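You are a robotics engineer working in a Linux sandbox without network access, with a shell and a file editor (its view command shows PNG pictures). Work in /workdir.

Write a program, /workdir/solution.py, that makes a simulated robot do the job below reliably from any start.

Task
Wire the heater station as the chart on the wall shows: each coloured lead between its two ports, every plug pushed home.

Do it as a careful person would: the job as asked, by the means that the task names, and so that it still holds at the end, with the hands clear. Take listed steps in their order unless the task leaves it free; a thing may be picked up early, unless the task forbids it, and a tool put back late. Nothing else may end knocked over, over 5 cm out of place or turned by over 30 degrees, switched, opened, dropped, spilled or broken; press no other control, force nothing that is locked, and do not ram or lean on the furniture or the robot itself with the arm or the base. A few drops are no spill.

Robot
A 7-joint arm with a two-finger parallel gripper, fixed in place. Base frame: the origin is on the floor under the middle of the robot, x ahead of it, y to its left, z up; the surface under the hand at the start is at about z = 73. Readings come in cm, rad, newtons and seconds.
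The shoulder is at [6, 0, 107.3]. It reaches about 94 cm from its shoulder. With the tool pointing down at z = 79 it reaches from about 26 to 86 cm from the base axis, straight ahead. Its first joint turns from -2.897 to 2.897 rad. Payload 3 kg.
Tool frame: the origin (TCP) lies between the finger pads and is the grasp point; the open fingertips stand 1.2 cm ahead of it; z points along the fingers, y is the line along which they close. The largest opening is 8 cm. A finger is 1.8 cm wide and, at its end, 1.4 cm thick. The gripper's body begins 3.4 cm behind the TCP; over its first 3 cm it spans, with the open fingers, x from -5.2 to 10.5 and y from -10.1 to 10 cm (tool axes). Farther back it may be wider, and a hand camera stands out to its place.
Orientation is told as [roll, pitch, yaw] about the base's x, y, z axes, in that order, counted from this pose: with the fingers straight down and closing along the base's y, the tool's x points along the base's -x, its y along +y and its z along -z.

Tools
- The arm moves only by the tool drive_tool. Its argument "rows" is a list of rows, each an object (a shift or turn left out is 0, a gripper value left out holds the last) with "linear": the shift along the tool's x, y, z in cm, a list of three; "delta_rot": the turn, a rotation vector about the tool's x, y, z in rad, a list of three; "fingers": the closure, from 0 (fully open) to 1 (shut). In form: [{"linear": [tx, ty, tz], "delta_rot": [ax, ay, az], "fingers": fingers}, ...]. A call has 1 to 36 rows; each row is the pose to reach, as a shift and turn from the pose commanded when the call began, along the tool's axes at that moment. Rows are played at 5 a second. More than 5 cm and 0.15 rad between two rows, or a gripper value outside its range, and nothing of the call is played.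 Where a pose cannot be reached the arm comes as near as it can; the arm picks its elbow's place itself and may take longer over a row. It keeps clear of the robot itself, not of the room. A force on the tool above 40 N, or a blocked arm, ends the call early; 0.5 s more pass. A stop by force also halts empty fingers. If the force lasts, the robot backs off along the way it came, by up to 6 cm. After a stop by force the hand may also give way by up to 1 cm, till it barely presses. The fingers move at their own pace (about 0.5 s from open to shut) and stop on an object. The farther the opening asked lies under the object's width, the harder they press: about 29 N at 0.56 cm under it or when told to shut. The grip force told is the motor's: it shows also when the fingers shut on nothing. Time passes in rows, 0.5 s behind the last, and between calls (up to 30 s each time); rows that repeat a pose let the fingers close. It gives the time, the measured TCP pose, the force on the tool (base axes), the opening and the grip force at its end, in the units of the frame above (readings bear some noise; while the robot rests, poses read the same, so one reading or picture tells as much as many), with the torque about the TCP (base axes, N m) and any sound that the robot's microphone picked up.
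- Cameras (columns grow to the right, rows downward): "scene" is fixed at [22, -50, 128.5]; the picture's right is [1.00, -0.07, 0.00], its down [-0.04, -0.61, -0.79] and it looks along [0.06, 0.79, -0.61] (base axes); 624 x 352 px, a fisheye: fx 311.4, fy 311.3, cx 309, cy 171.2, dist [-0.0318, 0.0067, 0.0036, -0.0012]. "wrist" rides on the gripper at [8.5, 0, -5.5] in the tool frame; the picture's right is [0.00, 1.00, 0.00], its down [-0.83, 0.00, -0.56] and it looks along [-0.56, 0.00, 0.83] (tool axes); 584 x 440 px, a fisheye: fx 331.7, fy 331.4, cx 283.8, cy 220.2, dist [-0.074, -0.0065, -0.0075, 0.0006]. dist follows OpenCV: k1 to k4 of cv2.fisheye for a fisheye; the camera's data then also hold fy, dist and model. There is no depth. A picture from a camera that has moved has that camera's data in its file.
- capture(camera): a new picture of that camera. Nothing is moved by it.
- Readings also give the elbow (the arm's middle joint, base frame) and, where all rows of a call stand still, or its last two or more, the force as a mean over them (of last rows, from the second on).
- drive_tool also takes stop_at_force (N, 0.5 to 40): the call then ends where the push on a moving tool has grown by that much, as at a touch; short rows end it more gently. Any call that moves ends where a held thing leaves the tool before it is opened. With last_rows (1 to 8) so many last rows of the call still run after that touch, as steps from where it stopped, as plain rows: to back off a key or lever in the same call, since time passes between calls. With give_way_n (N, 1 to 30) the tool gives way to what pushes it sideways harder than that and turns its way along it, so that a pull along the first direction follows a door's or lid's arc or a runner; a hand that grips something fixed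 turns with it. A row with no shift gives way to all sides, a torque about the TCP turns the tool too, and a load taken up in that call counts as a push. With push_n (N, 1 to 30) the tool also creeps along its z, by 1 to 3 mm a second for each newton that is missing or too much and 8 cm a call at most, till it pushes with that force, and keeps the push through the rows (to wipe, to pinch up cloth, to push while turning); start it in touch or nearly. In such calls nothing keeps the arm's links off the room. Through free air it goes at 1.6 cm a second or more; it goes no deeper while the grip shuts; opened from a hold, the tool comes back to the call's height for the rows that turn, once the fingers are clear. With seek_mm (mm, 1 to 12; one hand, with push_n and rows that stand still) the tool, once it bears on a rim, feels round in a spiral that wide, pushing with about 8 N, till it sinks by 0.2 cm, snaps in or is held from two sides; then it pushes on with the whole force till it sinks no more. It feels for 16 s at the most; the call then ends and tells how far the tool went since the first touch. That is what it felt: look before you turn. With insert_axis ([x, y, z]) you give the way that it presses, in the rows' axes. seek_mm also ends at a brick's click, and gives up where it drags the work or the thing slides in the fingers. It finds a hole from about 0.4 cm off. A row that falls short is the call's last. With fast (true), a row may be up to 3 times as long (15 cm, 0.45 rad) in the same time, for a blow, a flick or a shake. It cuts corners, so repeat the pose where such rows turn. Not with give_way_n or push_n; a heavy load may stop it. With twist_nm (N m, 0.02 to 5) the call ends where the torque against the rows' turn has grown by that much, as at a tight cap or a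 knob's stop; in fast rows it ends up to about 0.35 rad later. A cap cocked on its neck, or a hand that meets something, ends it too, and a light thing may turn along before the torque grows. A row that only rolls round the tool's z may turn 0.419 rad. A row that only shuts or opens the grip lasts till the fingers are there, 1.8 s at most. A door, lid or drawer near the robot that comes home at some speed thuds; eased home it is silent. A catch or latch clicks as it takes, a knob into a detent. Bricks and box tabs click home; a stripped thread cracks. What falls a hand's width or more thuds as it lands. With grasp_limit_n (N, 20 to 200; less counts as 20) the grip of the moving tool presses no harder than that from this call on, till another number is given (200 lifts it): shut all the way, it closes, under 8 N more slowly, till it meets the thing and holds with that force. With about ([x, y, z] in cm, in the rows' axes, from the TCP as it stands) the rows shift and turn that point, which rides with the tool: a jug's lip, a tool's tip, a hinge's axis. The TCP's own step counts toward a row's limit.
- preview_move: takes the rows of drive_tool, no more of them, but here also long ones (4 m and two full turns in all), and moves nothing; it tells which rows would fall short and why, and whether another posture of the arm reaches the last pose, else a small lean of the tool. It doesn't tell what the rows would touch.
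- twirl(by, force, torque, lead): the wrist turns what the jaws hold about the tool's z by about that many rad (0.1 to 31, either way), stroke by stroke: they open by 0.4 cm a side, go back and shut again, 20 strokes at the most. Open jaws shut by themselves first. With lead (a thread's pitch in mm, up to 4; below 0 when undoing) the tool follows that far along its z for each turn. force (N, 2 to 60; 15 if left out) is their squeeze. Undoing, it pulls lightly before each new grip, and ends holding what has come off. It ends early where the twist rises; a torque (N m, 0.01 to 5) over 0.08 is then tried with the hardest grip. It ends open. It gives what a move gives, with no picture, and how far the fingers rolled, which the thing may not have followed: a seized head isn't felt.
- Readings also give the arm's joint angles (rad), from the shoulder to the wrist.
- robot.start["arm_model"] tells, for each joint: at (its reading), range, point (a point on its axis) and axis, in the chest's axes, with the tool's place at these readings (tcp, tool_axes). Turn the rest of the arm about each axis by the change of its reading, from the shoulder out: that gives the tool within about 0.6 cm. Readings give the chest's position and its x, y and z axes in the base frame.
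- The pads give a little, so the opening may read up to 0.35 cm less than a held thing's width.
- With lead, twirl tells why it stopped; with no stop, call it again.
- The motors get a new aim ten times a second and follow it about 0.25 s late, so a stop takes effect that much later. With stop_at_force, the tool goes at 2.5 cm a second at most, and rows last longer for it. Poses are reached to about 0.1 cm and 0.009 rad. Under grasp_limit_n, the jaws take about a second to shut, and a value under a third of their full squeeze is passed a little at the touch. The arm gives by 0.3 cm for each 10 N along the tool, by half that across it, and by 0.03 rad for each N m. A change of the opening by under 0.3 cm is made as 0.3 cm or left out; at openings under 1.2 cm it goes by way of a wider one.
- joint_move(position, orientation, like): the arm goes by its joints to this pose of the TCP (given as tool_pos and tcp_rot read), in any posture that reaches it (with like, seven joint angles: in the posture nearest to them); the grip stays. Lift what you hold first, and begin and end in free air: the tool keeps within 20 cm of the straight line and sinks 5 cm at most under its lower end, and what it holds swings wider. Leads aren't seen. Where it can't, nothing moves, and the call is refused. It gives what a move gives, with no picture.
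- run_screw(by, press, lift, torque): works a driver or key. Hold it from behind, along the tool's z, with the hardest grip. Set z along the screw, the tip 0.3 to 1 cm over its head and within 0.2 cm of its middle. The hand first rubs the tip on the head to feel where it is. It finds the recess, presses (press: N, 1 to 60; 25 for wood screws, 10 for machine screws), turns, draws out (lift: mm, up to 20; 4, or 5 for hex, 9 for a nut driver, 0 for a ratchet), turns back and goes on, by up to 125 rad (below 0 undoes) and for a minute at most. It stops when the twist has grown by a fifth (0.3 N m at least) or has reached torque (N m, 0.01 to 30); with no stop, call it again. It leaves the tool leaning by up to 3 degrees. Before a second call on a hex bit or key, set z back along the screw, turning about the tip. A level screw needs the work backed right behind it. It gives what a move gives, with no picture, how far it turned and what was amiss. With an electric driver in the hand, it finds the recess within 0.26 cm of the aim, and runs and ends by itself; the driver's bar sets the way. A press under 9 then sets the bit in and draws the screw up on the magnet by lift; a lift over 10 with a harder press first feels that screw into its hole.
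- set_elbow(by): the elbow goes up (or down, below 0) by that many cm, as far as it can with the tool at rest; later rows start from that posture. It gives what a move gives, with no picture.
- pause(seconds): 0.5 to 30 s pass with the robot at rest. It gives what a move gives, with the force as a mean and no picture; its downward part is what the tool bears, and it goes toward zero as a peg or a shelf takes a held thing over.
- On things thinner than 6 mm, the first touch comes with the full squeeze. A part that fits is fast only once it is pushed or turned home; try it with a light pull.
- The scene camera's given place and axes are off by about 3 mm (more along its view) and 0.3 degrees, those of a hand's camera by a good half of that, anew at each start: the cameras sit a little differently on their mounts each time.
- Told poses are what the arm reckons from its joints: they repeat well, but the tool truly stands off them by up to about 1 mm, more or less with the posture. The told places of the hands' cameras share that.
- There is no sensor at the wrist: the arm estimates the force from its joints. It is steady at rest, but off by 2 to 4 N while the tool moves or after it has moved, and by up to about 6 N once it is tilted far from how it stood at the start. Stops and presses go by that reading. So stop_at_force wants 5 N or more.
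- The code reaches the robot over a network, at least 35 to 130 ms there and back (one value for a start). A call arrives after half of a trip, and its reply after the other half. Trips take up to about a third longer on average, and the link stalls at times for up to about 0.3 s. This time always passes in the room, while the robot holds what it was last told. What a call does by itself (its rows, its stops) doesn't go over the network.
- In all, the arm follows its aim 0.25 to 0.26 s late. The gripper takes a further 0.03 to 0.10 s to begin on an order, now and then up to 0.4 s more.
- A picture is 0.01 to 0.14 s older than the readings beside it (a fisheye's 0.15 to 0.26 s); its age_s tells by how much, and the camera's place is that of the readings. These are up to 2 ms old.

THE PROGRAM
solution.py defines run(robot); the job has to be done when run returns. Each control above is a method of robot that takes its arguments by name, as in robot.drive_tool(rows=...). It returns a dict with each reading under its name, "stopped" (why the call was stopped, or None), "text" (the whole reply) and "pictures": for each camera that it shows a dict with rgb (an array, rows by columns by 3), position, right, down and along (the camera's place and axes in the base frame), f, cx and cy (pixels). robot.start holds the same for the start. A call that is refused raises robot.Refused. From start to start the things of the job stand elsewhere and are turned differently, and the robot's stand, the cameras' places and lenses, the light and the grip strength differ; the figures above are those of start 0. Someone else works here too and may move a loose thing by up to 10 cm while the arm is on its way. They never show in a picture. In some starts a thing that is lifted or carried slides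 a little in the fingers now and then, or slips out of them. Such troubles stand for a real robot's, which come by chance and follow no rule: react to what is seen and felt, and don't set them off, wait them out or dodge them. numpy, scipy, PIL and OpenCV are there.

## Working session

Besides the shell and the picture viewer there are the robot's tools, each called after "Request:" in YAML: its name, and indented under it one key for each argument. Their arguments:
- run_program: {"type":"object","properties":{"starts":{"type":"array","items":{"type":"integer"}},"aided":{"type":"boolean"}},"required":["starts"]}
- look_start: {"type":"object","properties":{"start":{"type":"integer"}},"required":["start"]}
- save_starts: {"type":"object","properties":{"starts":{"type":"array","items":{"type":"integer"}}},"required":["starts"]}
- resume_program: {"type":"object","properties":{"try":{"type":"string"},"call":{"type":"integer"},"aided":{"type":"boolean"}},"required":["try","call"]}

Start 0 reads:
time: 0.0
tool_pos: [53.22, -4.15, 106.06]
tcp_rot: [0.0, 0.0, 0.0]
force: [0.0, 0.0, 0.0]
ft_torque: [0.0, 0.0, 0.0]
grip_width: 8.0
grasp_force: 0.1
joint angles: [-0.056, -0.206, -0.031, 2.33, -0.007, 1.018, -0.082]
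elbow: [7.59, -0.31, 139.92]
chest position: [-0.0, 0.01, 107.29]
chest axes: [[1.0, 0.0, 0.0], [0.0, 1.0, 0.0], [0.0, 0.0, 1.0]]
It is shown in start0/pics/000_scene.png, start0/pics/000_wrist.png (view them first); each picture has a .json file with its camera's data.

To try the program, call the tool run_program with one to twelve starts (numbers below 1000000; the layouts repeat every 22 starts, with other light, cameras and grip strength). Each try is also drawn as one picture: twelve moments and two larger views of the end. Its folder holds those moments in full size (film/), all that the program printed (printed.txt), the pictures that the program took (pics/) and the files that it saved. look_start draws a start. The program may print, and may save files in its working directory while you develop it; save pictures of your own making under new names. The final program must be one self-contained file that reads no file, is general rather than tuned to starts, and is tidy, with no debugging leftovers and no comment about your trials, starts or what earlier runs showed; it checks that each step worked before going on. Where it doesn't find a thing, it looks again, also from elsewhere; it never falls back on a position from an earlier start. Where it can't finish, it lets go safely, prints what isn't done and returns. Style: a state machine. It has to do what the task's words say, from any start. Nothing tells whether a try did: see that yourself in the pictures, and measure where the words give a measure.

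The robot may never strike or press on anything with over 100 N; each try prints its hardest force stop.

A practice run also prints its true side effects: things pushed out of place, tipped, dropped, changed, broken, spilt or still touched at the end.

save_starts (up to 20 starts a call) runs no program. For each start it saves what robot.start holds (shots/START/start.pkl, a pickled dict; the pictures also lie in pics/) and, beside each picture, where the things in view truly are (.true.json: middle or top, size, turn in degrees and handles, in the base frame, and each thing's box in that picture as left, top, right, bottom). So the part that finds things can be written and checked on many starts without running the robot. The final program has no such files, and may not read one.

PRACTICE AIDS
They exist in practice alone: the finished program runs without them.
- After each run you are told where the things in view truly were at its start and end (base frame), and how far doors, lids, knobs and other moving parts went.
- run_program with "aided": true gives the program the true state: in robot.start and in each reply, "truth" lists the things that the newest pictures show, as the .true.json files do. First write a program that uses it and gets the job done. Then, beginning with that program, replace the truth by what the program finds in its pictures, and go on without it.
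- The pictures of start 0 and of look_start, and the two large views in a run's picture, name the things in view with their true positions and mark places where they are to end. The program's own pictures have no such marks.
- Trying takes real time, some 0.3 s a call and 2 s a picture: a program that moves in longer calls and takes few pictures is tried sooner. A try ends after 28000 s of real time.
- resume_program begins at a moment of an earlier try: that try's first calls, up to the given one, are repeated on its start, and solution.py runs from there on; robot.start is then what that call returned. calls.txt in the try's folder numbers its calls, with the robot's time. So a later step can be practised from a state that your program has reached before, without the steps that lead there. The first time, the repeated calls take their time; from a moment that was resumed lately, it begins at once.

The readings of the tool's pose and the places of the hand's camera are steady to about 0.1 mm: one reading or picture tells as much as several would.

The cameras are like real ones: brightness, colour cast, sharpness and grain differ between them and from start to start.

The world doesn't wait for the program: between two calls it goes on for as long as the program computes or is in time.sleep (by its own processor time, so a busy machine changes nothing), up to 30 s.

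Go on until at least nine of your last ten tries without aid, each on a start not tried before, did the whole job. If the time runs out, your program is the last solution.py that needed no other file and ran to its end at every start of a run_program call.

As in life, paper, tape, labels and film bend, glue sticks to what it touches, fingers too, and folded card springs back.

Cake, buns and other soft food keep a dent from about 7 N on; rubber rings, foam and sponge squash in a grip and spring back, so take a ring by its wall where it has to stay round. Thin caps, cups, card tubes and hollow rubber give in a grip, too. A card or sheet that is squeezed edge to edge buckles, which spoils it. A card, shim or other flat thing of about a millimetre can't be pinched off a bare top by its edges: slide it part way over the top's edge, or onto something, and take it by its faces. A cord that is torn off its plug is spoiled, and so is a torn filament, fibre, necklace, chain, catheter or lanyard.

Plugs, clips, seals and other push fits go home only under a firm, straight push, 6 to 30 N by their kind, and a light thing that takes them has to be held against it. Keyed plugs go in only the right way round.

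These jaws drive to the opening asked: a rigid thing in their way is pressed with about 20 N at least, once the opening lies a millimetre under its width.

```bash
cd /workdir; ls -laR . | head -50; cat start0/pics/*.json; nproc; free -g; python3 -V; pip list 2>/dev/null
```

```text
.:
total 16
drwxr-xr-x  4 agent agent 4096 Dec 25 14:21 .
drwxr-xr-x 22 root  root  4096 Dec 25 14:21 ..
drwxr-xr-x  2 agent agent 4096 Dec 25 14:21 pics
drwxr-xr-x  3 agent agent 4096 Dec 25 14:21 start0

./pics:
total 8
drwxr-xr-x 2 agent agent 4096 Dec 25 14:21 .
drwxr-xr-x 4 agent agent 4096 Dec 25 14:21 ..

./start0:
total 12
drwxr-xr-x 3 agent agent 4096 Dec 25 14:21 .
drwxr-xr-x 4 agent agent 4096 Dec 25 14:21 ..
drwxr-xr-x 2 agent agent 4096 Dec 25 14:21 pics

./start0/pics:
total 704
drwxr-xr-x 2 agent agent   4096 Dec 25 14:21 .
drwxr-xr-x 3 agent agent   4096 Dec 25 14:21 ..
-rw-r--r-- 1 agent agent    271 Jan  1  1970 000_scene.json
-rw-r--r-- 1 agent agent 325563 Jan  1  1970 000_scene.png
-rw-r--r-- 1 agent agent    266 Jan  1  1970 000_wrist.json
-rw-r--r-- 1 agent agent 376307 Jan  1  1970 000_wrist.png
{"position": [22.0, -50.0, 128.5], "right": [0.9973, -0.0729, 0.0], "down": [-0.0446, -0.6099, -0.7912], "along": [0.0577, 0.7891, -0.6115], "f": 311.4, "cx": 309.0, "cy": 171.2, "fy": 311.3, "dist": [-0.0318, 0.0067, 0.0036, -0.0012], "model": "fisheye", "age_s": 0.246}{"position": [44.71, -4.1, 111.49], "right": [-0.0021, 1.0, 0.0], "down": [0.8268, 0.0016, 0.5624], "along": [0.5624, 0.0012, -0.8268], "f": 331.7, "cx": 283.8, "cy": 220.2, "fy": 331.4, "dist": [-0.074, -0.0065, -0.0075, 0.0006], "model": "fisheye", "age_s": 0.176}2
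               total        used        free      shared  buff/cache   available
Mem:               3           0           3           0           0           3
Swap:              0           0           0
Python 3.13.15
```

View /workdir/start0/pics/000_scene.png

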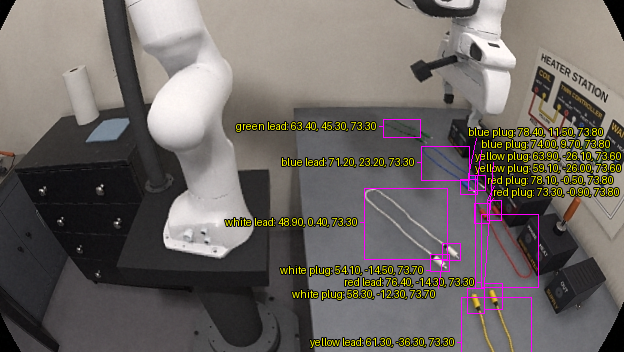

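View /workdir/start0/pics/000_wrist.png

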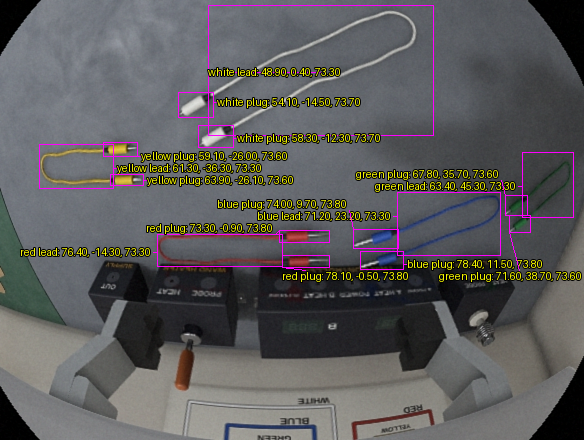

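Request:
save_starts:
  starts: [0,1,2,3,4,5,6,7,8,9,10,11,12,13,14,15,16,17,18,19]

```text
shots/0: start.pkl, pics/000_scene.true.json, pics/000_wrist.true.json
shots/1: start.pkl, pics/000_scene.true.json, pics/000_wrist.true.json
shots/2: start.pkl, pics/000_scene.true.json, pics/000_wrist.true.json
shots/3: start.pkl, pics/000_scene.true.json, pics/000_wrist.true.json
shots/4: start.pkl, pics/000_scene.true.json, pics/000_wrist.true.json
shots/5: start.pkl, pics/000_scene.true.json, pics/000_wrist.true.json
shots/6: start.pkl, pics/000_scene.true.json, pics/000_wrist.true.json
shots/7: start.pkl, pics/000_scene.true.json, pics/000_wrist.true.json
shots/8: start.pkl, pics/000_scene.true.json, pics/000_wrist.true.json
shots/9: start.pkl, pics/000_scene.true.json, pics/000_wrist.true.json
shots/10: start.pkl, pics/000_scene.true.json, pics/000_wrist.true.json
shots/11: start.pkl, pics/000_scene.true.json, pics/000_wrist.true.json
shots/12: start.pkl, pics/000_scene.true.json, pics/000_wrist.true.json
shots/13: start.pkl, pics/000_scene.true.json, pics/000_wrist.true.json
shots/14: start.pkl, pics/000_scene.true.json, pics/000_wrist.true.json
shots/15: start.pkl, pics/000_scene.true.json, pics/000_wrist.true.json
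shots/16: start.pkl, pics/000_scene.true.json, pics/000_wrist.true.json
shots/17: start.pkl, pics/000_scene.true.json, pics/000_wrist.true.json
shots/18: start.pkl, pics/000_scene.true.json, pics/000_wrist.true.json
shots/19: start.pkl, pics/000_scene.true.json, pics/000_wrist.true.json
```

Request:
look_start:
  start: 1

```text
time: 0.0
tool_pos: [39.17, 17.1, 103.5]
tcp_rot: [0.002, -0.002, 0.003]
force: [0.0, 0.0, 0.0]
ft_torque: [0.0, 0.0, 0.0]
grip_width: 8.01
grasp_force: 0.1
joint angles: [0.44, -0.501, 0.035, 2.669, 0.021, 0.97, 0.456]
elbow: [-1.31, -3.1, 139.02]
chest position: [-0.01, -0.01, 107.31]
chest axes: [[1.0, 0.0, 0.0], [0.0, 1.0, 0.0], [0.0, 0.0, 1.0]]
pictures: runs/002_start1/pics/000_scene.png, runs/002_start1/pics/000_wrist.png
```

```bash
cd /workdir; cat shots/0/pics/000_scene.true.json; echo; cat shots/0/pics/000_wrist.true.json; echo; ls shots/0/pics; python3 -c "
import pickle
d=pickle.load(open('shots/0/start.pkl','rb'))
for k,v in d.items():
    if k=='pictures':
        for c,p in v.items(): print(c,{a:(b if a!='rgb' else b.shape) for a,b in p.items()})
    else: print(k,v)
import cv2,scipy,numpy,PIL; print(cv2.__version__,scipy.__version__,numpy.__version__,PIL.__version__)
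"; python3 -c "import matplotlib" ; python3 -c "import torch"; python3 -c "import sklearn"; which gcc g++ cc; fc-list | head; find / -name "*.ttf" 2>/dev/null | head
```

```text
{"time_s": 0.0, "things": [{"name": "red lead", "centre": [76.4, -14.3, 73.3], "corners": [[73.6, -4.2, 73.8], [75.1, -23.1, 73.2], [78.6, -22.8, 73.2], [78.3, -3.8, 73.8]], "top_z": 73.9, "box": [481, 214, 538, 287]}, {"name": "red plug", "centre": [73.3, -0.9, 73.8], "size": [1.6, 1.6, 7.0], "yaw": -3.0, "tilt": 90, "foot_top_z": [73.0, 74.6], "box": [474, 203, 489, 223]}, {"name": "red plug", "centre": [78.1, -0.5, 73.8], "size": [1.6, 1.6, 7.0], "yaw": -155.0, "tilt": 90, "foot_top_z": [73.0, 74.6], "box": [487, 200, 501, 220]}, {"name": "yellow lead", "centre": [61.3, -36.3, 73.3], "corners": [[59.1, -28.5, 73.6], [59.1, -42.4, 73.2], [62.4, -42.9, 73.2], [63.9, -28.6, 73.6]], "top_z": 73.7, "box": [461, 297, 531, 384]}, {"name": "yellow plug", "centre": [59.1, -26.0, 73.6], "size": [1.3, 1.3, 5.4], "yaw": -64.0, "tilt": 90, "foot_top_z": [73.0, 74.3], "box": [467, 288, 484, 313]}, {"name": "yellow plug", "centre": [63.9, -26.1, 73.6], "size": [1.3, 1.3, 5.4], "yaw": -154.0, "tilt": 90, "foot_top_z": [73.0, 74.3], "box": [484, 283, 502, 309]}, {"name": "blue lead", "centre": [71.2, 23.2, 73.3], "corners": [[66.6, 30.5, 73.2], [72.8, 12.8, 73.8], [77.2, 14.5, 73.8], [69.7, 31.8, 73.2]], "top_z": 73.9, "box": [421, 146, 469, 180]}, {"name": "blue plug", "centre": [74.0, 9.7, 73.8], "size": [1.6, 1.6, 7.0], "yaw": -127.0, "tilt": 90, "foot_top_z": [73.0, 74.6], "box": [460, 179, 477, 194]}, {"name": "blue plug", "centre": [78.4, 11.5, 73.8], "size": [1.6, 1.6, 7.0], "yaw": 17.0, "tilt": 90, "foot_top_z": [72.9, 74.7], "box": [468, 175, 485, 190]}, {"name": "green lead", "centre": [63.4, 45.3,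 73.3], "corners": [[58.0, 48.8, 73.2], [66.2, 37.7, 73.6], [70.0, 40.6, 73.6], [61.2, 51.4, 73.2]], "top_z": 73.7, "box": [383, 119, 420, 137]}, {"name": "green plug", "centre": [67.8, 35.7, 73.6], "size": [1.3, 1.3, 5.4], "yaw": -100.0, "tilt": 90, "foot_top_z": [73.0, 74.3]}, {"name": "green plug", "centre": [71.6, 38.7, 73.6], "size": [1.3, 1.3, 5.4], "yaw": -107.0, "tilt": 90, "foot_top_z": [73.0, 74.3]}, {"name": "white lead", "centre": [48.9, 0.4, 73.3], "corners": [[42.0, 10.0, 73.2], [53.1, -12.5, 73.7], [57.3, -10.3, 73.7], [44.8, 11.5, 73.2]], "top_z": 73.7, "box": [364, 188, 447, 259]}, {"name": "white plug", "centre": [54.1, -14.5, 73.7], "size": [1.4, 1.4, 5.0], "yaw": -134.0, "tilt": 90, "foot_top_z": [73.0, 74.4], "box": [430, 254, 449, 271]}, {"name": "white plug", "centre": [58.3, -12.3, 73.7], "size": [1.4, 1.4, 5.0], "yaw": 20.0, "tilt": 90, "foot_top_z": [73.0, 74.4], "box": [442, 243, 460, 260]}]}
{"time_s": 0.0, "things": [{"name": "red lead", "centre": [76.4, -14.3, 73.3], "corners": [[73.6, -4.2, 73.8], [75.1, -23.1, 73.2], [78.6, -22.8, 73.2], [78.3, -3.8, 73.8]], "top_z": 73.9, "box": [157, 234, 282, 266]}, {"name": "red plug", "centre": [73.3, -0.9, 73.8], "size": [1.6, 1.6, 7.0], "yaw": -3.0, "tilt": 90, "foot_top_z": [73.0, 74.6], "box": [279, 230, 329, 242]}, {"name": "red plug", "centre": [78.1, -0.5, 73.8], "size": [1.6, 1.6, 7.0], "yaw": -155.0, "tilt": 90, "foot_top_z": [73.0, 74.6], "box": [282, 255, 329, 267]}, {"name": "yellow lead", "centre": [61.3, -36.3, 73.3], "corners": [[59.1, -28.5, 73.6], [59.1, -42.4, 73.2], [62.4, -42.9, 73.2], [63.9, -28.6, 73.6]], "top_z": 73.7, "box": [39, 144, 113, 188]}, {"name": "yellow plug", "centre": [59.1, -26.0, 73.6], "size": [1.3, 1.3, 5.4], "yaw": -64.0, "tilt": 90, "foot_top_z": [73.0, 74.3],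 "box": [103, 142, 137, 156]}, {"name": "yellow plug", "centre": [63.9, -26.1, 73.6], "size": [1.3, 1.3, 5.4], "yaw": -154.0, "tilt": 90, "foot_top_z": [73.0, 74.3], "box": [110, 174, 143, 185]}, {"name": "blue lead", "centre": [71.2, 23.2, 73.3], "corners": [[66.6, 30.5, 73.2], [72.8, 12.8, 73.8], [77.2, 14.5, 73.8], [69.7, 31.8, 73.2]], "top_z": 73.9, "box": [397, 192, 500, 255]}, {"name": "blue plug", "centre": [74.0, 9.7, 73.8], "size": [1.6, 1.6, 7.0], "yaw": -127.0, "tilt": 90, "foot_top_z": [73.0, 74.6], "box": [353, 229, 398, 248]}, {"name": "blue plug", "centre": [78.4, 11.5, 73.8], "size": [1.6, 1.6, 7.0], "yaw": 17.0, "tilt": 90, "foot_top_z": [72.9, 74.7], "box": [360, 251, 403, 269]}, {"name": "green lead", "centre": [63.4, 45.3, 73.3], "corners": [[58.0, 48.8, 73.2], [66.2, 37.7, 73.6], [70.0, 40.6, 73.6], [61.2, 51.4, 73.2]], "top_z": 73.7, "box": [522, 152, 573, 217]}, {"name": "green plug", "centre": [67.8, 35.7, 73.6], "size": [1.3, 1.3, 5.4], "yaw": -100.0, "tilt": 90, "foot_top_z": [73.0, 74.3], "box": [505, 195, 527, 215]}, {"name": "green plug", "centre": [71.6, 38.7, 73.6], "size": [1.3, 1.3, 5.4], "yaw": -107.0, "tilt": 90, "foot_top_z": [73.0, 74.3], "box": [509, 215, 530, 232]}, {"name": "white lead", "centre": [48.9, 0.4, 73.3], "corners": [[42.0, 10.0, 73.2], [53.1, -12.5, 73.7], [57.3, -10.3, 73.7], [44.8, 11.5, 73.2]], "top_z": 73.7, "box": [208, 5, 433, 135]}, {"name": "white plug", "centre": [54.1, -14.5, 73.7], "size": [1.4, 1.4, 5.0], "yaw": -134.0, "tilt": 90, "foot_top_z": [73.0, 74.4], "box": [178, 92, 213, 117]}, {"name": "white plug", "centre": [58.3, -12.3, 73.7], "size": [1.4, 1.4, 5.0], "yaw": 20.0, "tilt": 90, "foot_top_z": [73.0, 74.4], "box": [198, 125, 233, 147]}]}
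000_scene.json
000_scene.png
000_scene.true.json
000_wrist.json
000_wrist.png
000_wrist.true.json
stopped None
text time: 0.0
tool_pos: [53.22, -4.15, 106.06]
tcp_rot: [0.0, 0.0, 0.0]
force: [0.0, 0.0, 0.0]
ft_torque: [0.0, 0.0, 0.0]
grip_width: 8.0
grasp_force: 0.1
joint angles: [-0.056, -0.206, -0.031, 2.33, -0.007, 1.018, -0.082]
elbow: [7.59, -0.31, 139.92]
chest position: [-0.0, 0.01, 107.29]
chest axes: [[1.0, 0.0, 0.0], [0.0, 1.0, 0.0], [0.0, 0.0, 1.0]]
time 0.0
tool_pos [53.22, -4.15, 106.06]
tcp_rot [0.0, 0.0, 0.0]
force [0.0, 0.0, 0.0]
ft_torque [0.0, 0.0, 0.0]
grip_width 8.0
grasp_force 0.1
joint angles [-0.056, -0.206, -0.031, 2.33, -0.007, 1.018, -0.082]
elbow [7.59, -0.31, 139.92]
chest position [-0.0, 0.01, 107.29]
chest axes [[1.0, 0.0, 0.0], [0.0, 1.0, 0.0], [0.0, 0.0, 1.0]]
scene {'position': array([ 22. , -50. , 128.5]), 'right': array([ 0.9973, -0.0729,  0.    ]), 'down': array([-0.0446, -0.6099, -0.7912]), 'along': array([ 0.0577,  0.7891, -0.6115]), 'f': 311.4, 'cx': 309.0, 'cy': 171.2, 'fy': 311.3, 'dist': array([-0.0318,  0.0067,  0.0036, -0.0012]), 'model': 'fisheye', 'age_s': 0.246, 'rgb': (352, 624, 3)}
wrist {'position': array([ 44.71,  -4.1 , 111.49]), 'right': array([-0.0021,  1.    ,  0.    ]), 'down': array([0.8268, 0.0016, 0.5624]), 'along': array([ 0.5624,  0.0012, -0.8268]), 'f': 331.7, 'cx': 283.8, 'cy': 220.2, 'fy': 331.4, 'dist': array([-0.074 , -0.0065, -0.0075,  0.0006]), 'model': 'fisheye', 'age_s': 0.176, 'rgb': (440, 584, 3)}
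arm_model {'at': [-0.05568, -0.2056, -0.03072, 2.32967, -0.0075, 1.0177, -0.08168], 'range': [[-2.86234, 2.86234], [-1.72788, 1.72788], [-2.86234, 2.86234], [0.10472, 3.03687], [-2.86234, 2.86234], [-0.57596, 3.12414], [-3.64774, 2.07694]], 'point': [[6.0, 0.0, 0.0], [6.0, 0.0, 0.0], [-0.44, 0.36, 30.93], [7.61, -0.34, 32.62], [44.48, -3.43, 19.45], [44.48, -3.43, 19.45], [53.25, -4.15, 8.75]], 'axis': [[0.0, 0.0, 1.0], [0.0556, 0.9985, 0.0], [-0.2038, 0.0113, 0.9789], [0.0856, 0.9963, 0.0063], [0.8479, -0.0696, -0.5256], [0.0817, 0.9967, -0.0001], [-0.0004, -0.0001, -1.0]], 'slides': [False, False, False, False, False, False, False], 'tcp': [53.24, -4.15, -1.25], 'tool_axes': [[-1.0, 0.0, 0.0004], [0.0, 1.0, -0.0001], [-0.0004, -0.0001, -1.0]]}
4.12.0 1.16.1 2.3.5 12.3.0
  File "<string>", line 1, in <module>
    import matplotlib
ModuleNotFoundError: No module named 'matplotlib'
Traceback (most recent call last):
  File "<string>", line 1, in <module>
    import torch
ModuleNotFoundError: No module named 'torch'
Traceback (most recent call last):
  File "<string>", line 1, in <module>
    import sklearn
ModuleNotFoundError: No module named 'sklearn'
which: no gcc in (/usr/local/sbin:/usr/local/bin:/usr/sbin:/usr/bin:/sbin:/bin)
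which: no g++ in (/usr/local/sbin:/usr/local/bin:/usr/sbin:/usr/bin:/sbin:/bin)
which: no cc in (/usr/local/sbin:/usr/local/bin:/usr/sbin:/usr/bin:/sbin:/bin)
bash: fc-list: command not found
```

View /workdir/runs/002_start1/pics/000_scene.png

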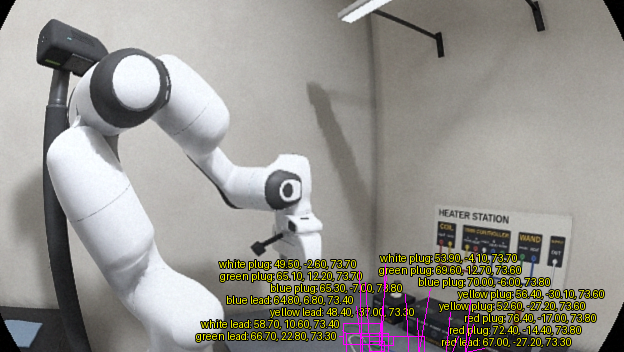

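View /workdir/runs/002_start1/pics/000_wrist.png

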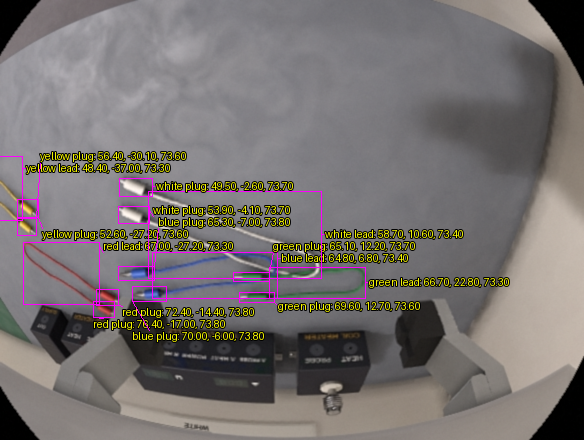

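Request:
save_starts:
  starts: [20,21]

```text
shots/20: start.pkl, pics/000_scene.true.json, pics/000_wrist.true.json
shots/21: start.pkl, pics/000_scene.true.json, pics/000_wrist.true.json
```

```bash
cd /workdir; mkdir -p dev; cat > dev/mont.py <<'E'
import pickle,cv2,numpy as np
for cam in ['scene','wrist']:
    ims=[]
    for s in range(22):
        d=pickle.load(open(f'shots/{s}/start.pkl','rb'))
        p=d['pictures'][cam]
        im=cv2.cvtColor(p['rgb'],cv2.COLOR_RGB2BGR).copy()
        print(cam,s,im.shape,p['position'],p['along'],p['f'],p['dist'], d['tool_pos'],d['chest position'])
        im=cv2.resize(im,(624,352) if cam=='scene' else (584,440))
        cv2.putText(im,str(s),(5,25),0,1,(0,255,255),2)
        ims.append(im)
    while len(ims)%6: ims.append(ims[0]*0)
    for k in range(0,len(ims),6):
        cv2.imwrite(f'dev/m_{cam}{k//6}.png',np.vstack([np.hstack(ims[k+i:k+i+3]) for i in (0,3)]))
E
python3 dev/mont.py
```

```text
scene 0 (352, 624, 3) [ 22.  -50.  128.5] [ 0.0577  0.7891 -0.6115] 311.4 [-0.0318  0.0067  0.0036 -0.0012] [53.22, -4.15, 106.06] [-0.0, 0.01, 107.29]
scene 1 (352, 624, 3) [  5.  -50.  128.5] [ 0.4962  0.8682 -0.0072] 311.4 [-0.0318  0.0067  0.0036 -0.0012] [39.17, 17.1, 103.5] [-0.01, -0.01, 107.31]
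scene 2 (352, 624, 3) [ 40.   -50.   128.49] [ 0.7365  0.2572 -0.6256] 311.4 [-0.0318  0.0067  0.0036 -0.0012] [35.12, -33.48, 105.59] [0.01, -0.01, 107.28]
scene 3 (352, 624, 3) [  5.  -65.  128.5] [-0.1625  0.799  -0.5789] 311.4 [-0.0318  0.0067  0.0036 -0.0012] [36.93, -31.5, 106.19] [-0.01, -0.0, 107.31]
scene 4 (352, 624, 3) [ 40.   -65.   144.49] [ 0.3072  0.4113 -0.8582] 311.4 [-0.0318  0.0067  0.0036 -0.0012] [50.17, 9.12, 103.3] [0.01, 0.01, 107.3]
scene 5 (352, 624, 3) [ 40.   -65.   128.49] [ 0.1461  0.6518 -0.7442] 311.4 [-0.0318  0.0067  0.0036 -0.0012] [37.24, -31.24, 110.56] [0.01, 0.01, 107.31]
scene 6 (352, 624, 3) [ 40.   -65.   128.49] [0.0575 0.9974 0.0441] 311.4 [-0.0318  0.0067  0.0036 -0.0012] [42.95, 11.52, 106.78] [0.01, -0.01, 107.32]
scene 7 (352, 624, 3) [  5.  -65.  144.5] [-0.004   0.7655 -0.6434] 311.4 [-0.0318  0.0067  0.0036 -0.0012] [43.65, -21.16, 109.69] [-0.01, -0.01, 107.28]
scene 8 (352, 624, 3) [ 40.   -50.   128.49] [ 0.8108  0.3665 -0.4565] 311.4 [-0.0318  0.0067  0.0036 -0.0012] [34.44, -14.93, 106.58] [-0.0, -0.01, 107.29]
scene 9 (352, 624, 3) [  5.  -65.  128.5] [-0.0297  0.8131 -0.5814] 311.4 [-0.0318  0.0067  0.0036 -0.0012] [40.1, -20.65, 106.06] [0.01, 0.0, 107.29]
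scene 10 (352, 624, 3) [  5.    50.   144.49] [-0.1956 -0.6552 -0.7297] 311.4 [-0.0318  0.0067  0.0036 -0.0012] [48.55, -8.86, 100.91] [-0.0, -0.01, 107.3]
scene 11 (352, 624, 3) [  5.  -65.  128.5] [ 0.7511  0.6555 -0.0779] 311.4 [-0.0318  0.0067  0.0036 -0.0012] [41.84, -3.51, 101.1] [0.01, -0.01, 107.29]
scene 12 (352, 624, 3) [ 40.   -65.   128.49] [ 0.1175  0.9924 -0.0362] 311.4 [-0.0318  0.0067  0.0036 -0.0012] [36.3, -14.58, 101.75] [-0.0, 0.01, 107.29]
scene 13 (352, 624, 3) [ 22.   -50.   128.49] [ 0.4658  0.236  -0.8528] 311.4 [-0.0318  0.0067  0.0036 -0.0012] [47.21, 25.14, 111.19] [0.0, 0.0, 107.31]
scene 14 (352, 624, 3) [ 40.  -50.  144.5] [-0.3662  0.3251 -0.8719] 311.4 [-0.0318  0.0067  0.0036 -0.0012] [39.4, 11.49, 108.29] [0.02, 0.03, 107.29]
scene 15 (352, 624, 3) [  5.   -50.   144.49] [ 0.7437  0.2657 -0.6134] 311.4 [-0.0318  0.0067  0.0036 -0.0012] [39.52, 28.18, 108.81] [0.0, -0.02, 107.28]
scene 16 (352, 624, 3) [ 22.  -65.  144.5] [ 0.883   0.1102 -0.4563] 311.4 [-0.0318  0.0067  0.0036 -0.0012] [37.23, 16.92, 106.0] [-0.01, -0.01, 107.3]
scene 17 (352, 624, 3) [ 40.   -50.   128.49] [ 0.7254  0.6624 -0.1873] 311.4 [-0.0318  0.0067  0.0036 -0.0012] [43.45, 17.59, 107.17] [0.0, -0.0, 107.3]
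scene 18 (352, 624, 3) [  5.   -65.   144.55] [ 0.6143 -0.1119 -0.7811] 311.4 [-0.0318  0.0067  0.0036 -0.0012] [46.75, -12.81, 105.16] [-0.0, -0.0, 107.29]
scene 19 (352, 624, 3) [ 22.   50.  144.5] [ 0.6567 -0.073  -0.7506] 311.4 [-0.0318  0.0067  0.0036 -0.0012] [41.9, -22.93, 104.17] [-0.0, 0.01, 107.29]
scene 20 (352, 624, 3) [ 40.  -50.  128.5] [ 0.6167  0.7797 -0.1083] 311.4 [-0.0318  0.0067  0.0036 -0.0012] [53.89, -3.61, 109.26] [-0.01, -0.0, 107.31]
scene 21 (352, 624, 3) [  5.   -65.   128.49] [-0.0566  0.6928 -0.7189] 311.4 [-0.0318  0.0067  0.0036 -0.0012] [36.64, -31.81, 105.53] [-0.0, -0.02, 107.3]
wrist 0 (440, 584, 3) [ 44.71  -4.1  111.49] [ 0.5624  0.0012 -0.8268] 331.7 [-0.074  -0.0065 -0.0075  0.0006] [53.22, -4.15, 106.06] [-0.0, 0.01, 107.29]
wrist 1 (440, 584, 3) [ 30.62  17.06 108.97] [ 0.5639  0.0021 -0.8259] 331.7 [-0.074  -0.0065 -0.0075  0.0006] [39.17, 17.1, 103.5] [-0.01, -0.01, 107.31]
wrist 2 (440, 584, 3) [ 26.62 -33.49 111.04] [ 5.616e-01 -2.000e-04 -8.274e-01] 331.7 [-0.074  -0.0065 -0.0075  0.0006] [35.12, -33.48, 105.59] [0.01, -0.01, 107.28]
wrist 3 (440, 584, 3) [ 28.43 -31.46 111.66] [ 0.561  -0.     -0.8278] 331.7 [-0.074  -0.0065 -0.0075  0.0006] [36.93, -31.5, 106.19] [-0.01, -0.0, 107.31]
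wrist 4 (440, 584, 3) [ 41.64   9.13 108.77] [ 5.619e-01  3.000e-04 -8.272e-01] 331.7 [-0.074  -0.0065 -0.0075  0.0006] [50.17, 9.12, 103.3] [0.01, 0.01, 107.3]
wrist 5 (440, 584, 3) [ 28.73 -31.17 116.01] [ 5.624e-01  4.000e-04 -8.269e-01] 331.7 [-0.074  -0.0065 -0.0075  0.0006] [37.24, -31.24, 110.56] [0.01, 0.01, 107.31]
wrist 6 (440, 584, 3) [ 34.47  11.56 112.2 ] [ 5.626e-01 -7.000e-04 -8.267e-01] 331.7 [-0.074  -0.0065 -0.0075  0.0006] [42.95, 11.52, 106.78] [0.01, -0.01, 107.32]
wrist 7 (440, 584, 3) [ 35.11 -21.1  115.17] [ 5.616e-01  2.000e-04 -8.274e-01] 331.7 [-0.074  -0.0065 -0.0075  0.0006] [43.65, -21.16, 109.69] [-0.01, -0.01, 107.28]
wrist 8 (440, 584, 3) [ 26.01 -14.91 112.  ] [ 5.623e-01 -5.000e-04 -8.270e-01] 331.7 [-0.074  -0.0065 -0.0075  0.0006] [34.44, -14.93, 106.58] [-0.0, -0.01, 107.29]
wrist 9 (440, 584, 3) [ 31.56 -20.67 111.51] [ 0.5628  0.0009 -0.8266] 331.7 [-0.074  -0.0065 -0.0075  0.0006] [40.1, -20.65, 106.06] [0.01, 0.0, 107.29]
wrist 10 (440, 584, 3) [ 40.    -8.86 106.37] [ 5.634e-01  3.000e-04 -8.262e-01] 331.7 [-0.074  -0.0065 -0.0075  0.0006] [48.55, -8.86, 100.91] [-0.0, -0.01, 107.3]
wrist 11 (440, 584, 3) [ 33.37  -3.49 106.53] [ 0.5631  0.001  -0.8264] 331.7 [-0.074  -0.0065 -0.0075  0.0006] [41.84, -3.51, 101.1] [0.01, -0.01, 107.29]
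wrist 12 (440, 584, 3) [ 27.84 -14.61 107.21] [ 0.5616  0.002  -0.8274] 331.7 [-0.074  -0.0065 -0.0075  0.0006] [36.3, -14.58, 101.75] [-0.0, 0.01, 107.29]
wrist 13 (440, 584, 3) [ 38.72  25.09 116.63] [ 5.629e-01 -5.000e-04 -8.266e-01] 331.7 [-0.074  -0.0065 -0.0075  0.0006] [47.21, 25.14, 111.19] [0.0, 0.0, 107.31]
wrist 14 (440, 584, 3) [ 30.93  11.55 113.7 ] [ 5.635e-01 -3.000e-04 -8.261e-01] 331.7 [-0.074  -0.0065 -0.0075  0.0006] [39.4, 11.49, 108.29] [0.02, 0.03, 107.29]
wrist 15 (440, 584, 3) [ 31.02  28.14 114.26] [ 5.616e-01  3.000e-04 -8.273e-01] 331.7 [-0.074  -0.0065 -0.0075  0.0006] [39.52, 28.18, 108.81] [0.0, -0.02, 107.28]
wrist 16 (440, 584, 3) [ 28.71  16.89 111.44] [ 5.629e-01 -7.000e-04 -8.266e-01] 331.7 [-0.074  -0.0065 -0.0075  0.0006] [37.23, 16.92, 106.0] [-0.01, -0.01, 107.3]
wrist 17 (440, 584, 3) [ 34.93  17.58 112.58] [ 5.631e-01 -1.000e-04 -8.263e-01] 331.7 [-0.074  -0.0065 -0.0075  0.0006] [43.45, 17.59, 107.17] [0.0, -0.0, 107.3]
wrist 18 (440, 584, 3) [ 38.23 -12.76 110.61] [ 5.620e-01 -4.000e-04 -8.271e-01] 331.7 [-0.074  -0.0065 -0.0075  0.0006] [46.75, -12.81, 105.16] [-0.0, -0.0, 107.29]
wrist 19 (440, 584, 3) [ 33.39 -22.93 109.67] [ 0.5618  0.0011 -0.8274] 331.7 [-0.074  -0.0065 -0.0075  0.0006] [41.9, -22.93, 104.17] [-0.0, 0.01, 107.29]
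wrist 20 (440, 584, 3) [ 45.42  -3.63 114.71] [ 5.631e-01 -5.000e-04 -8.263e-01] 331.7 [-0.074  -0.0065 -0.0075  0.0006] [53.89, -3.61, 109.26] [-0.01, -0.0, 107.31]
wrist 21 (440, 584, 3) [ 28.1  -31.84 110.97] [ 0.5631 -0.0015 -0.8263] 331.7 [-0.074  -0.0065 -0.0075  0.0006] [36.64, -31.81, 105.53] [-0.0, -0.02, 107.3]
```

View /workdir/dev/m_scene0.png

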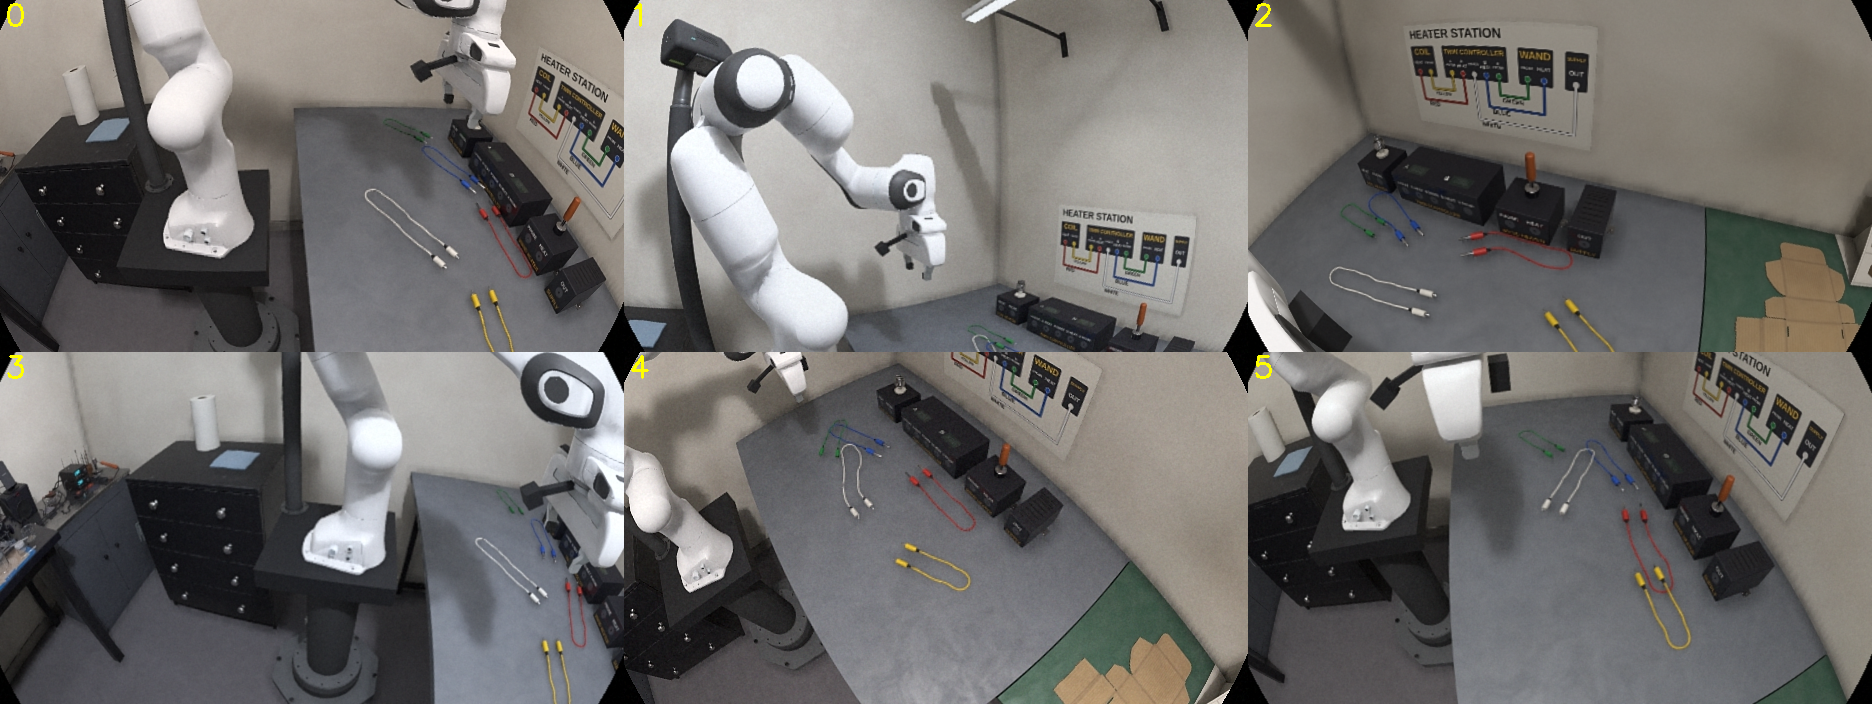

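View /workdir/dev/m_wrist0.png

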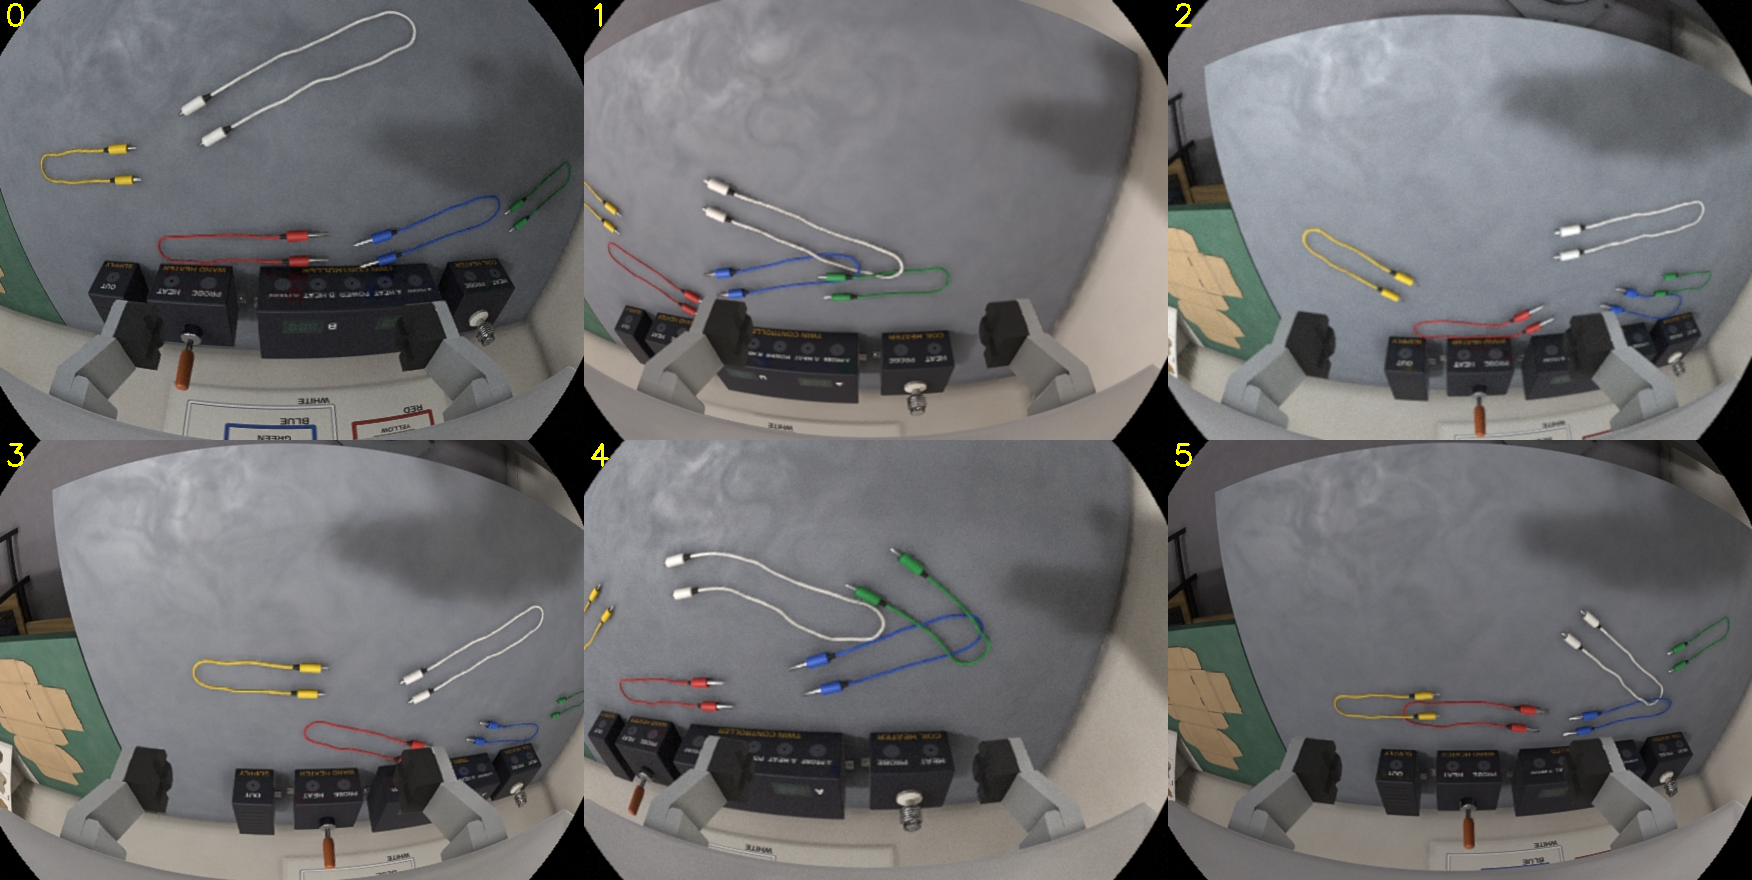

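```bash
cd /workdir; cat > dev/m2.py <<'E'
import pickle,cv2,numpy as np,json
ims=[]
for s in range(6,22):
    d=pickle.load(open(f'shots/{s}/start.pkl','rb'))
    im=cv2.cvtColor(d['pictures']['wrist']['rgb'],cv2.COLOR_RGB2BGR).copy()
    im=cv2.resize(im,(438,330),interpolation=cv2.INTER_AREA)
    cv2.putText(im,str(s),(5,25),0,1,(0,255,255),2); ims.append(im)
cv2.imwrite('dev/a.png',np.vstack([np.hstack(ims[i:i+4]) for i in range(0,16,4)]))
ims=[]
for s in range(6,22):
    d=pickle.load(open(f'shots/{s}/start.pkl','rb'))
    im=cv2.cvtColor(d['pictures']['scene']['rgb'],cv2.COLOR_RGB2BGR).copy()
    im=cv2.resize(im,(468,264),interpolation=cv2.INTER_AREA)
    cv2.putText(im,str(s),(5,25),0,1,(0,255,255),2); ims.append(im)
cv2.imwrite('dev/b.png',np.vstack([np.hstack(ims[i:i+4]) for i in range(0,16,4)]))
for s in range(22):
    th={}
    for c in ['scene','wrist']:
        for t in json.load(open(f'shots/{s}/pics/000_{c}.true.json'))['things']:
            th[(t['name'],tuple(t['centre']))]=t
    print(s,'; '.join(f"{k[0][:1]} {k[1][0]},{k[1][1]}" if 'plug' in k[0] else f"[{k[0]} {k[1][0]},{k[1][1]}]" for k in sorted(th) if 'lead' not in k[0]))
E
python3 dev/m2.py
```

```text
0 b 74.0,9.7; b 78.4,11.5; g 67.8,35.7; g 71.6,38.7; r 73.3,-0.9; r 78.1,-0.5; w 54.1,-14.5; w 58.3,-12.3; y 59.1,-26.0; y 63.9,-26.1
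1 b 65.3,-7.0; b 70.0,-6.0; g 65.1,12.2; g 69.6,12.7; r 72.4,-14.4; r 76.4,-17.0; w 49.5,-2.6; w 53.9,-4.1; y 52.6,-27.2; y 56.4,-30.1
2 b 67.9,-0.3; b 72.3,-2.1; g 65.0,9.5; g 69.8,9.2; r 71.9,-19.9; r 75.7,-17.1; w 53.4,-16.2; w 58.1,-15.2; y 63.0,-40.8; y 66.9,-43.5
3 b 69.5,10.1; b 74.1,8.7; g 65.5,35.0; g 70.3,35.5; r 73.5,-5.4; r 78.0,-6.9; w 57.0,-11.6; w 61.1,-9.1; y 55.3,-27.6; y 60.1,-27.7
4 b 66.0,1.9; b 70.5,3.4; g 52.5,14.0; g 56.5,9.1; r 69.8,-15.3; r 74.6,-15.0; w 50.3,-15.1; w 55.0,-14.8; y 52.5,-35.3; y 56.7,-33.1
5 b 70.5,-5.6; b 74.8,-5.8; g 54.9,11.6; g 59.1,14.0; r 68.4,-16.9; r 73.0,-17.9; w 49.9,-9.8; w 53.9,-12.3; y 64.8,-35.8; y 69.6,-35.4
6 b 70.5,4.0; b 75.0,2.6; g 55.0,27.3; g 59.7,26.1; r 68.4,-14.0; r 72.6,-16.4; w 53.0,-9.2; w 57.8,-9.8; y 47.4,-18.9; y 51.9,-17.1
7 b 67.6,-7.5; b 72.4,-7.0; g 60.0,28.3; g 64.2,26.2; r 72.6,-22.6; r 76.5,-19.9; w 50.7,-3.3; w 54.6,-6.3; y 51.2,-22.5; y 55.7,-24.2
8 b 69.2,14.4; b 73.9,13.3; g 60.1,28.0; g 64.8,26.8; r 67.9,-18.9; r 72.5,-17.8; w 49.4,-1.7; w 54.2,-1.6; y 58.9,-25.3; y 63.7,-25.1
9 b 69.2,0.7; b 73.7,2.3; g 50.1,14.6; g 53.8,17.6; r 72.4,-13.4; r 77.0,-14.8; w 47.4,-12.1; w 51.9,-10.6; y 60.5,-38.2; y 64.5,-40.9
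10 b 66.9,13.6; b 71.0,11.2; g 56.3,30.4; g 60.9,31.7; r 68.0,-1.8; r 72.4,0.0; w 59.8,-10.0; w 63.8,-12.6; y 42.7,-8.5; y 47.0,-10.5
11 b 68.3,-0.4; b 72.2,2.3; g 58.4,11.3; g 63.1,11.7; r 70.7,-18.1; r 74.7,-20.6; w 58.5,-14.5; w 62.5,-11.9; y 59.2,-32.7; y 63.5,-30.6
12 b 65.5,12.0; b 70.2,12.2; g 63.2,29.4; g 67.6,31.5; r 66.3,-7.1; r 70.3,-9.7; w 51.0,-16.1; w 55.6,-15.0; y 53.1,-28.8; y 57.2,-26.4
13 b 67.1,-2.7; b 71.1,-0.1; g 48.3,9.8; g 52.5,12.2; r 65.1,-18.7; r 69.8,-17.9; w 55.3,-16.5; w 59.7,-14.7; y 54.1,-29.7; y 58.8,-30.9
14 b 66.2,1.8; b 70.7,3.4; g 67.6,23.9; g 72.3,22.9; r 68.1,-21.1; r 72.2,-23.5; w 52.1,-14.7; w 56.8,-13.9; y 55.2,-35.1; y 59.5,-37.2
15 b 72.8,18.5; b 77.4,17.4; g 53.4,23.7; g 58.1,22.8; r 72.8,-6.5; r 77.6,-6.9; w 46.9,0.9; w 51.6,1.8; y 46.1,-11.5; y 50.1,-8.8
16 b 68.4,-3.2; b 72.2,-0.5; g 50.1,16.8; g 54.7,15.4; r 65.3,-18.1; r 69.7,-19.8; w 58.8,-29.2; w 63.4,-27.2; y 47.4,-27.2; y 52.0,-25.7
17 b 67.3,1.2; b 71.7,3.1; g 54.6,16.2; g 59.0,14.3; r 68.4,-15.6; r 73.1,-16.0; w 56.5,-23.5; w 61.0,-22.2; y 54.5,-38.8; y 58.9,-37.0
18 b 71.5,-0.1; b 76.0,-1.7; g 57.4,21.7; g 61.6,19.4; r 69.7,-19.8; r 73.9,-22.1; w 59.8,-18.6; w 64.5,-17.6; y 58.5,-38.3; y 63.0,-40.0
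19 b 69.0,11.2; b 73.6,9.8; g 59.9,32.1; g 64.7,32.3; r 69.5,-4.3; r 74.0,-2.8; w 47.9,-1.2; w 52.6,-1.6; y 64.4,-17.7; y 69.2,-17.6
20 b 71.9,9.7; b 76.6,9.0; g 57.3,24.5; g 61.2,21.6; r 72.9,-5.3; r 77.2,-3.2; w 55.5,-6.9; w 60.2,-6.1; y 56.5,-27.1; y 61.1,-25.8
21 b 73.6,0.7; b 77.6,3.6; g 53.8,13.6; g 58.0,11.1; r 65.7,-15.3; r 70.3,-16.5; w 50.2,-17.9; w 55.0,-17.5; y 46.0,-31.5; y 50.8,-31.6
```

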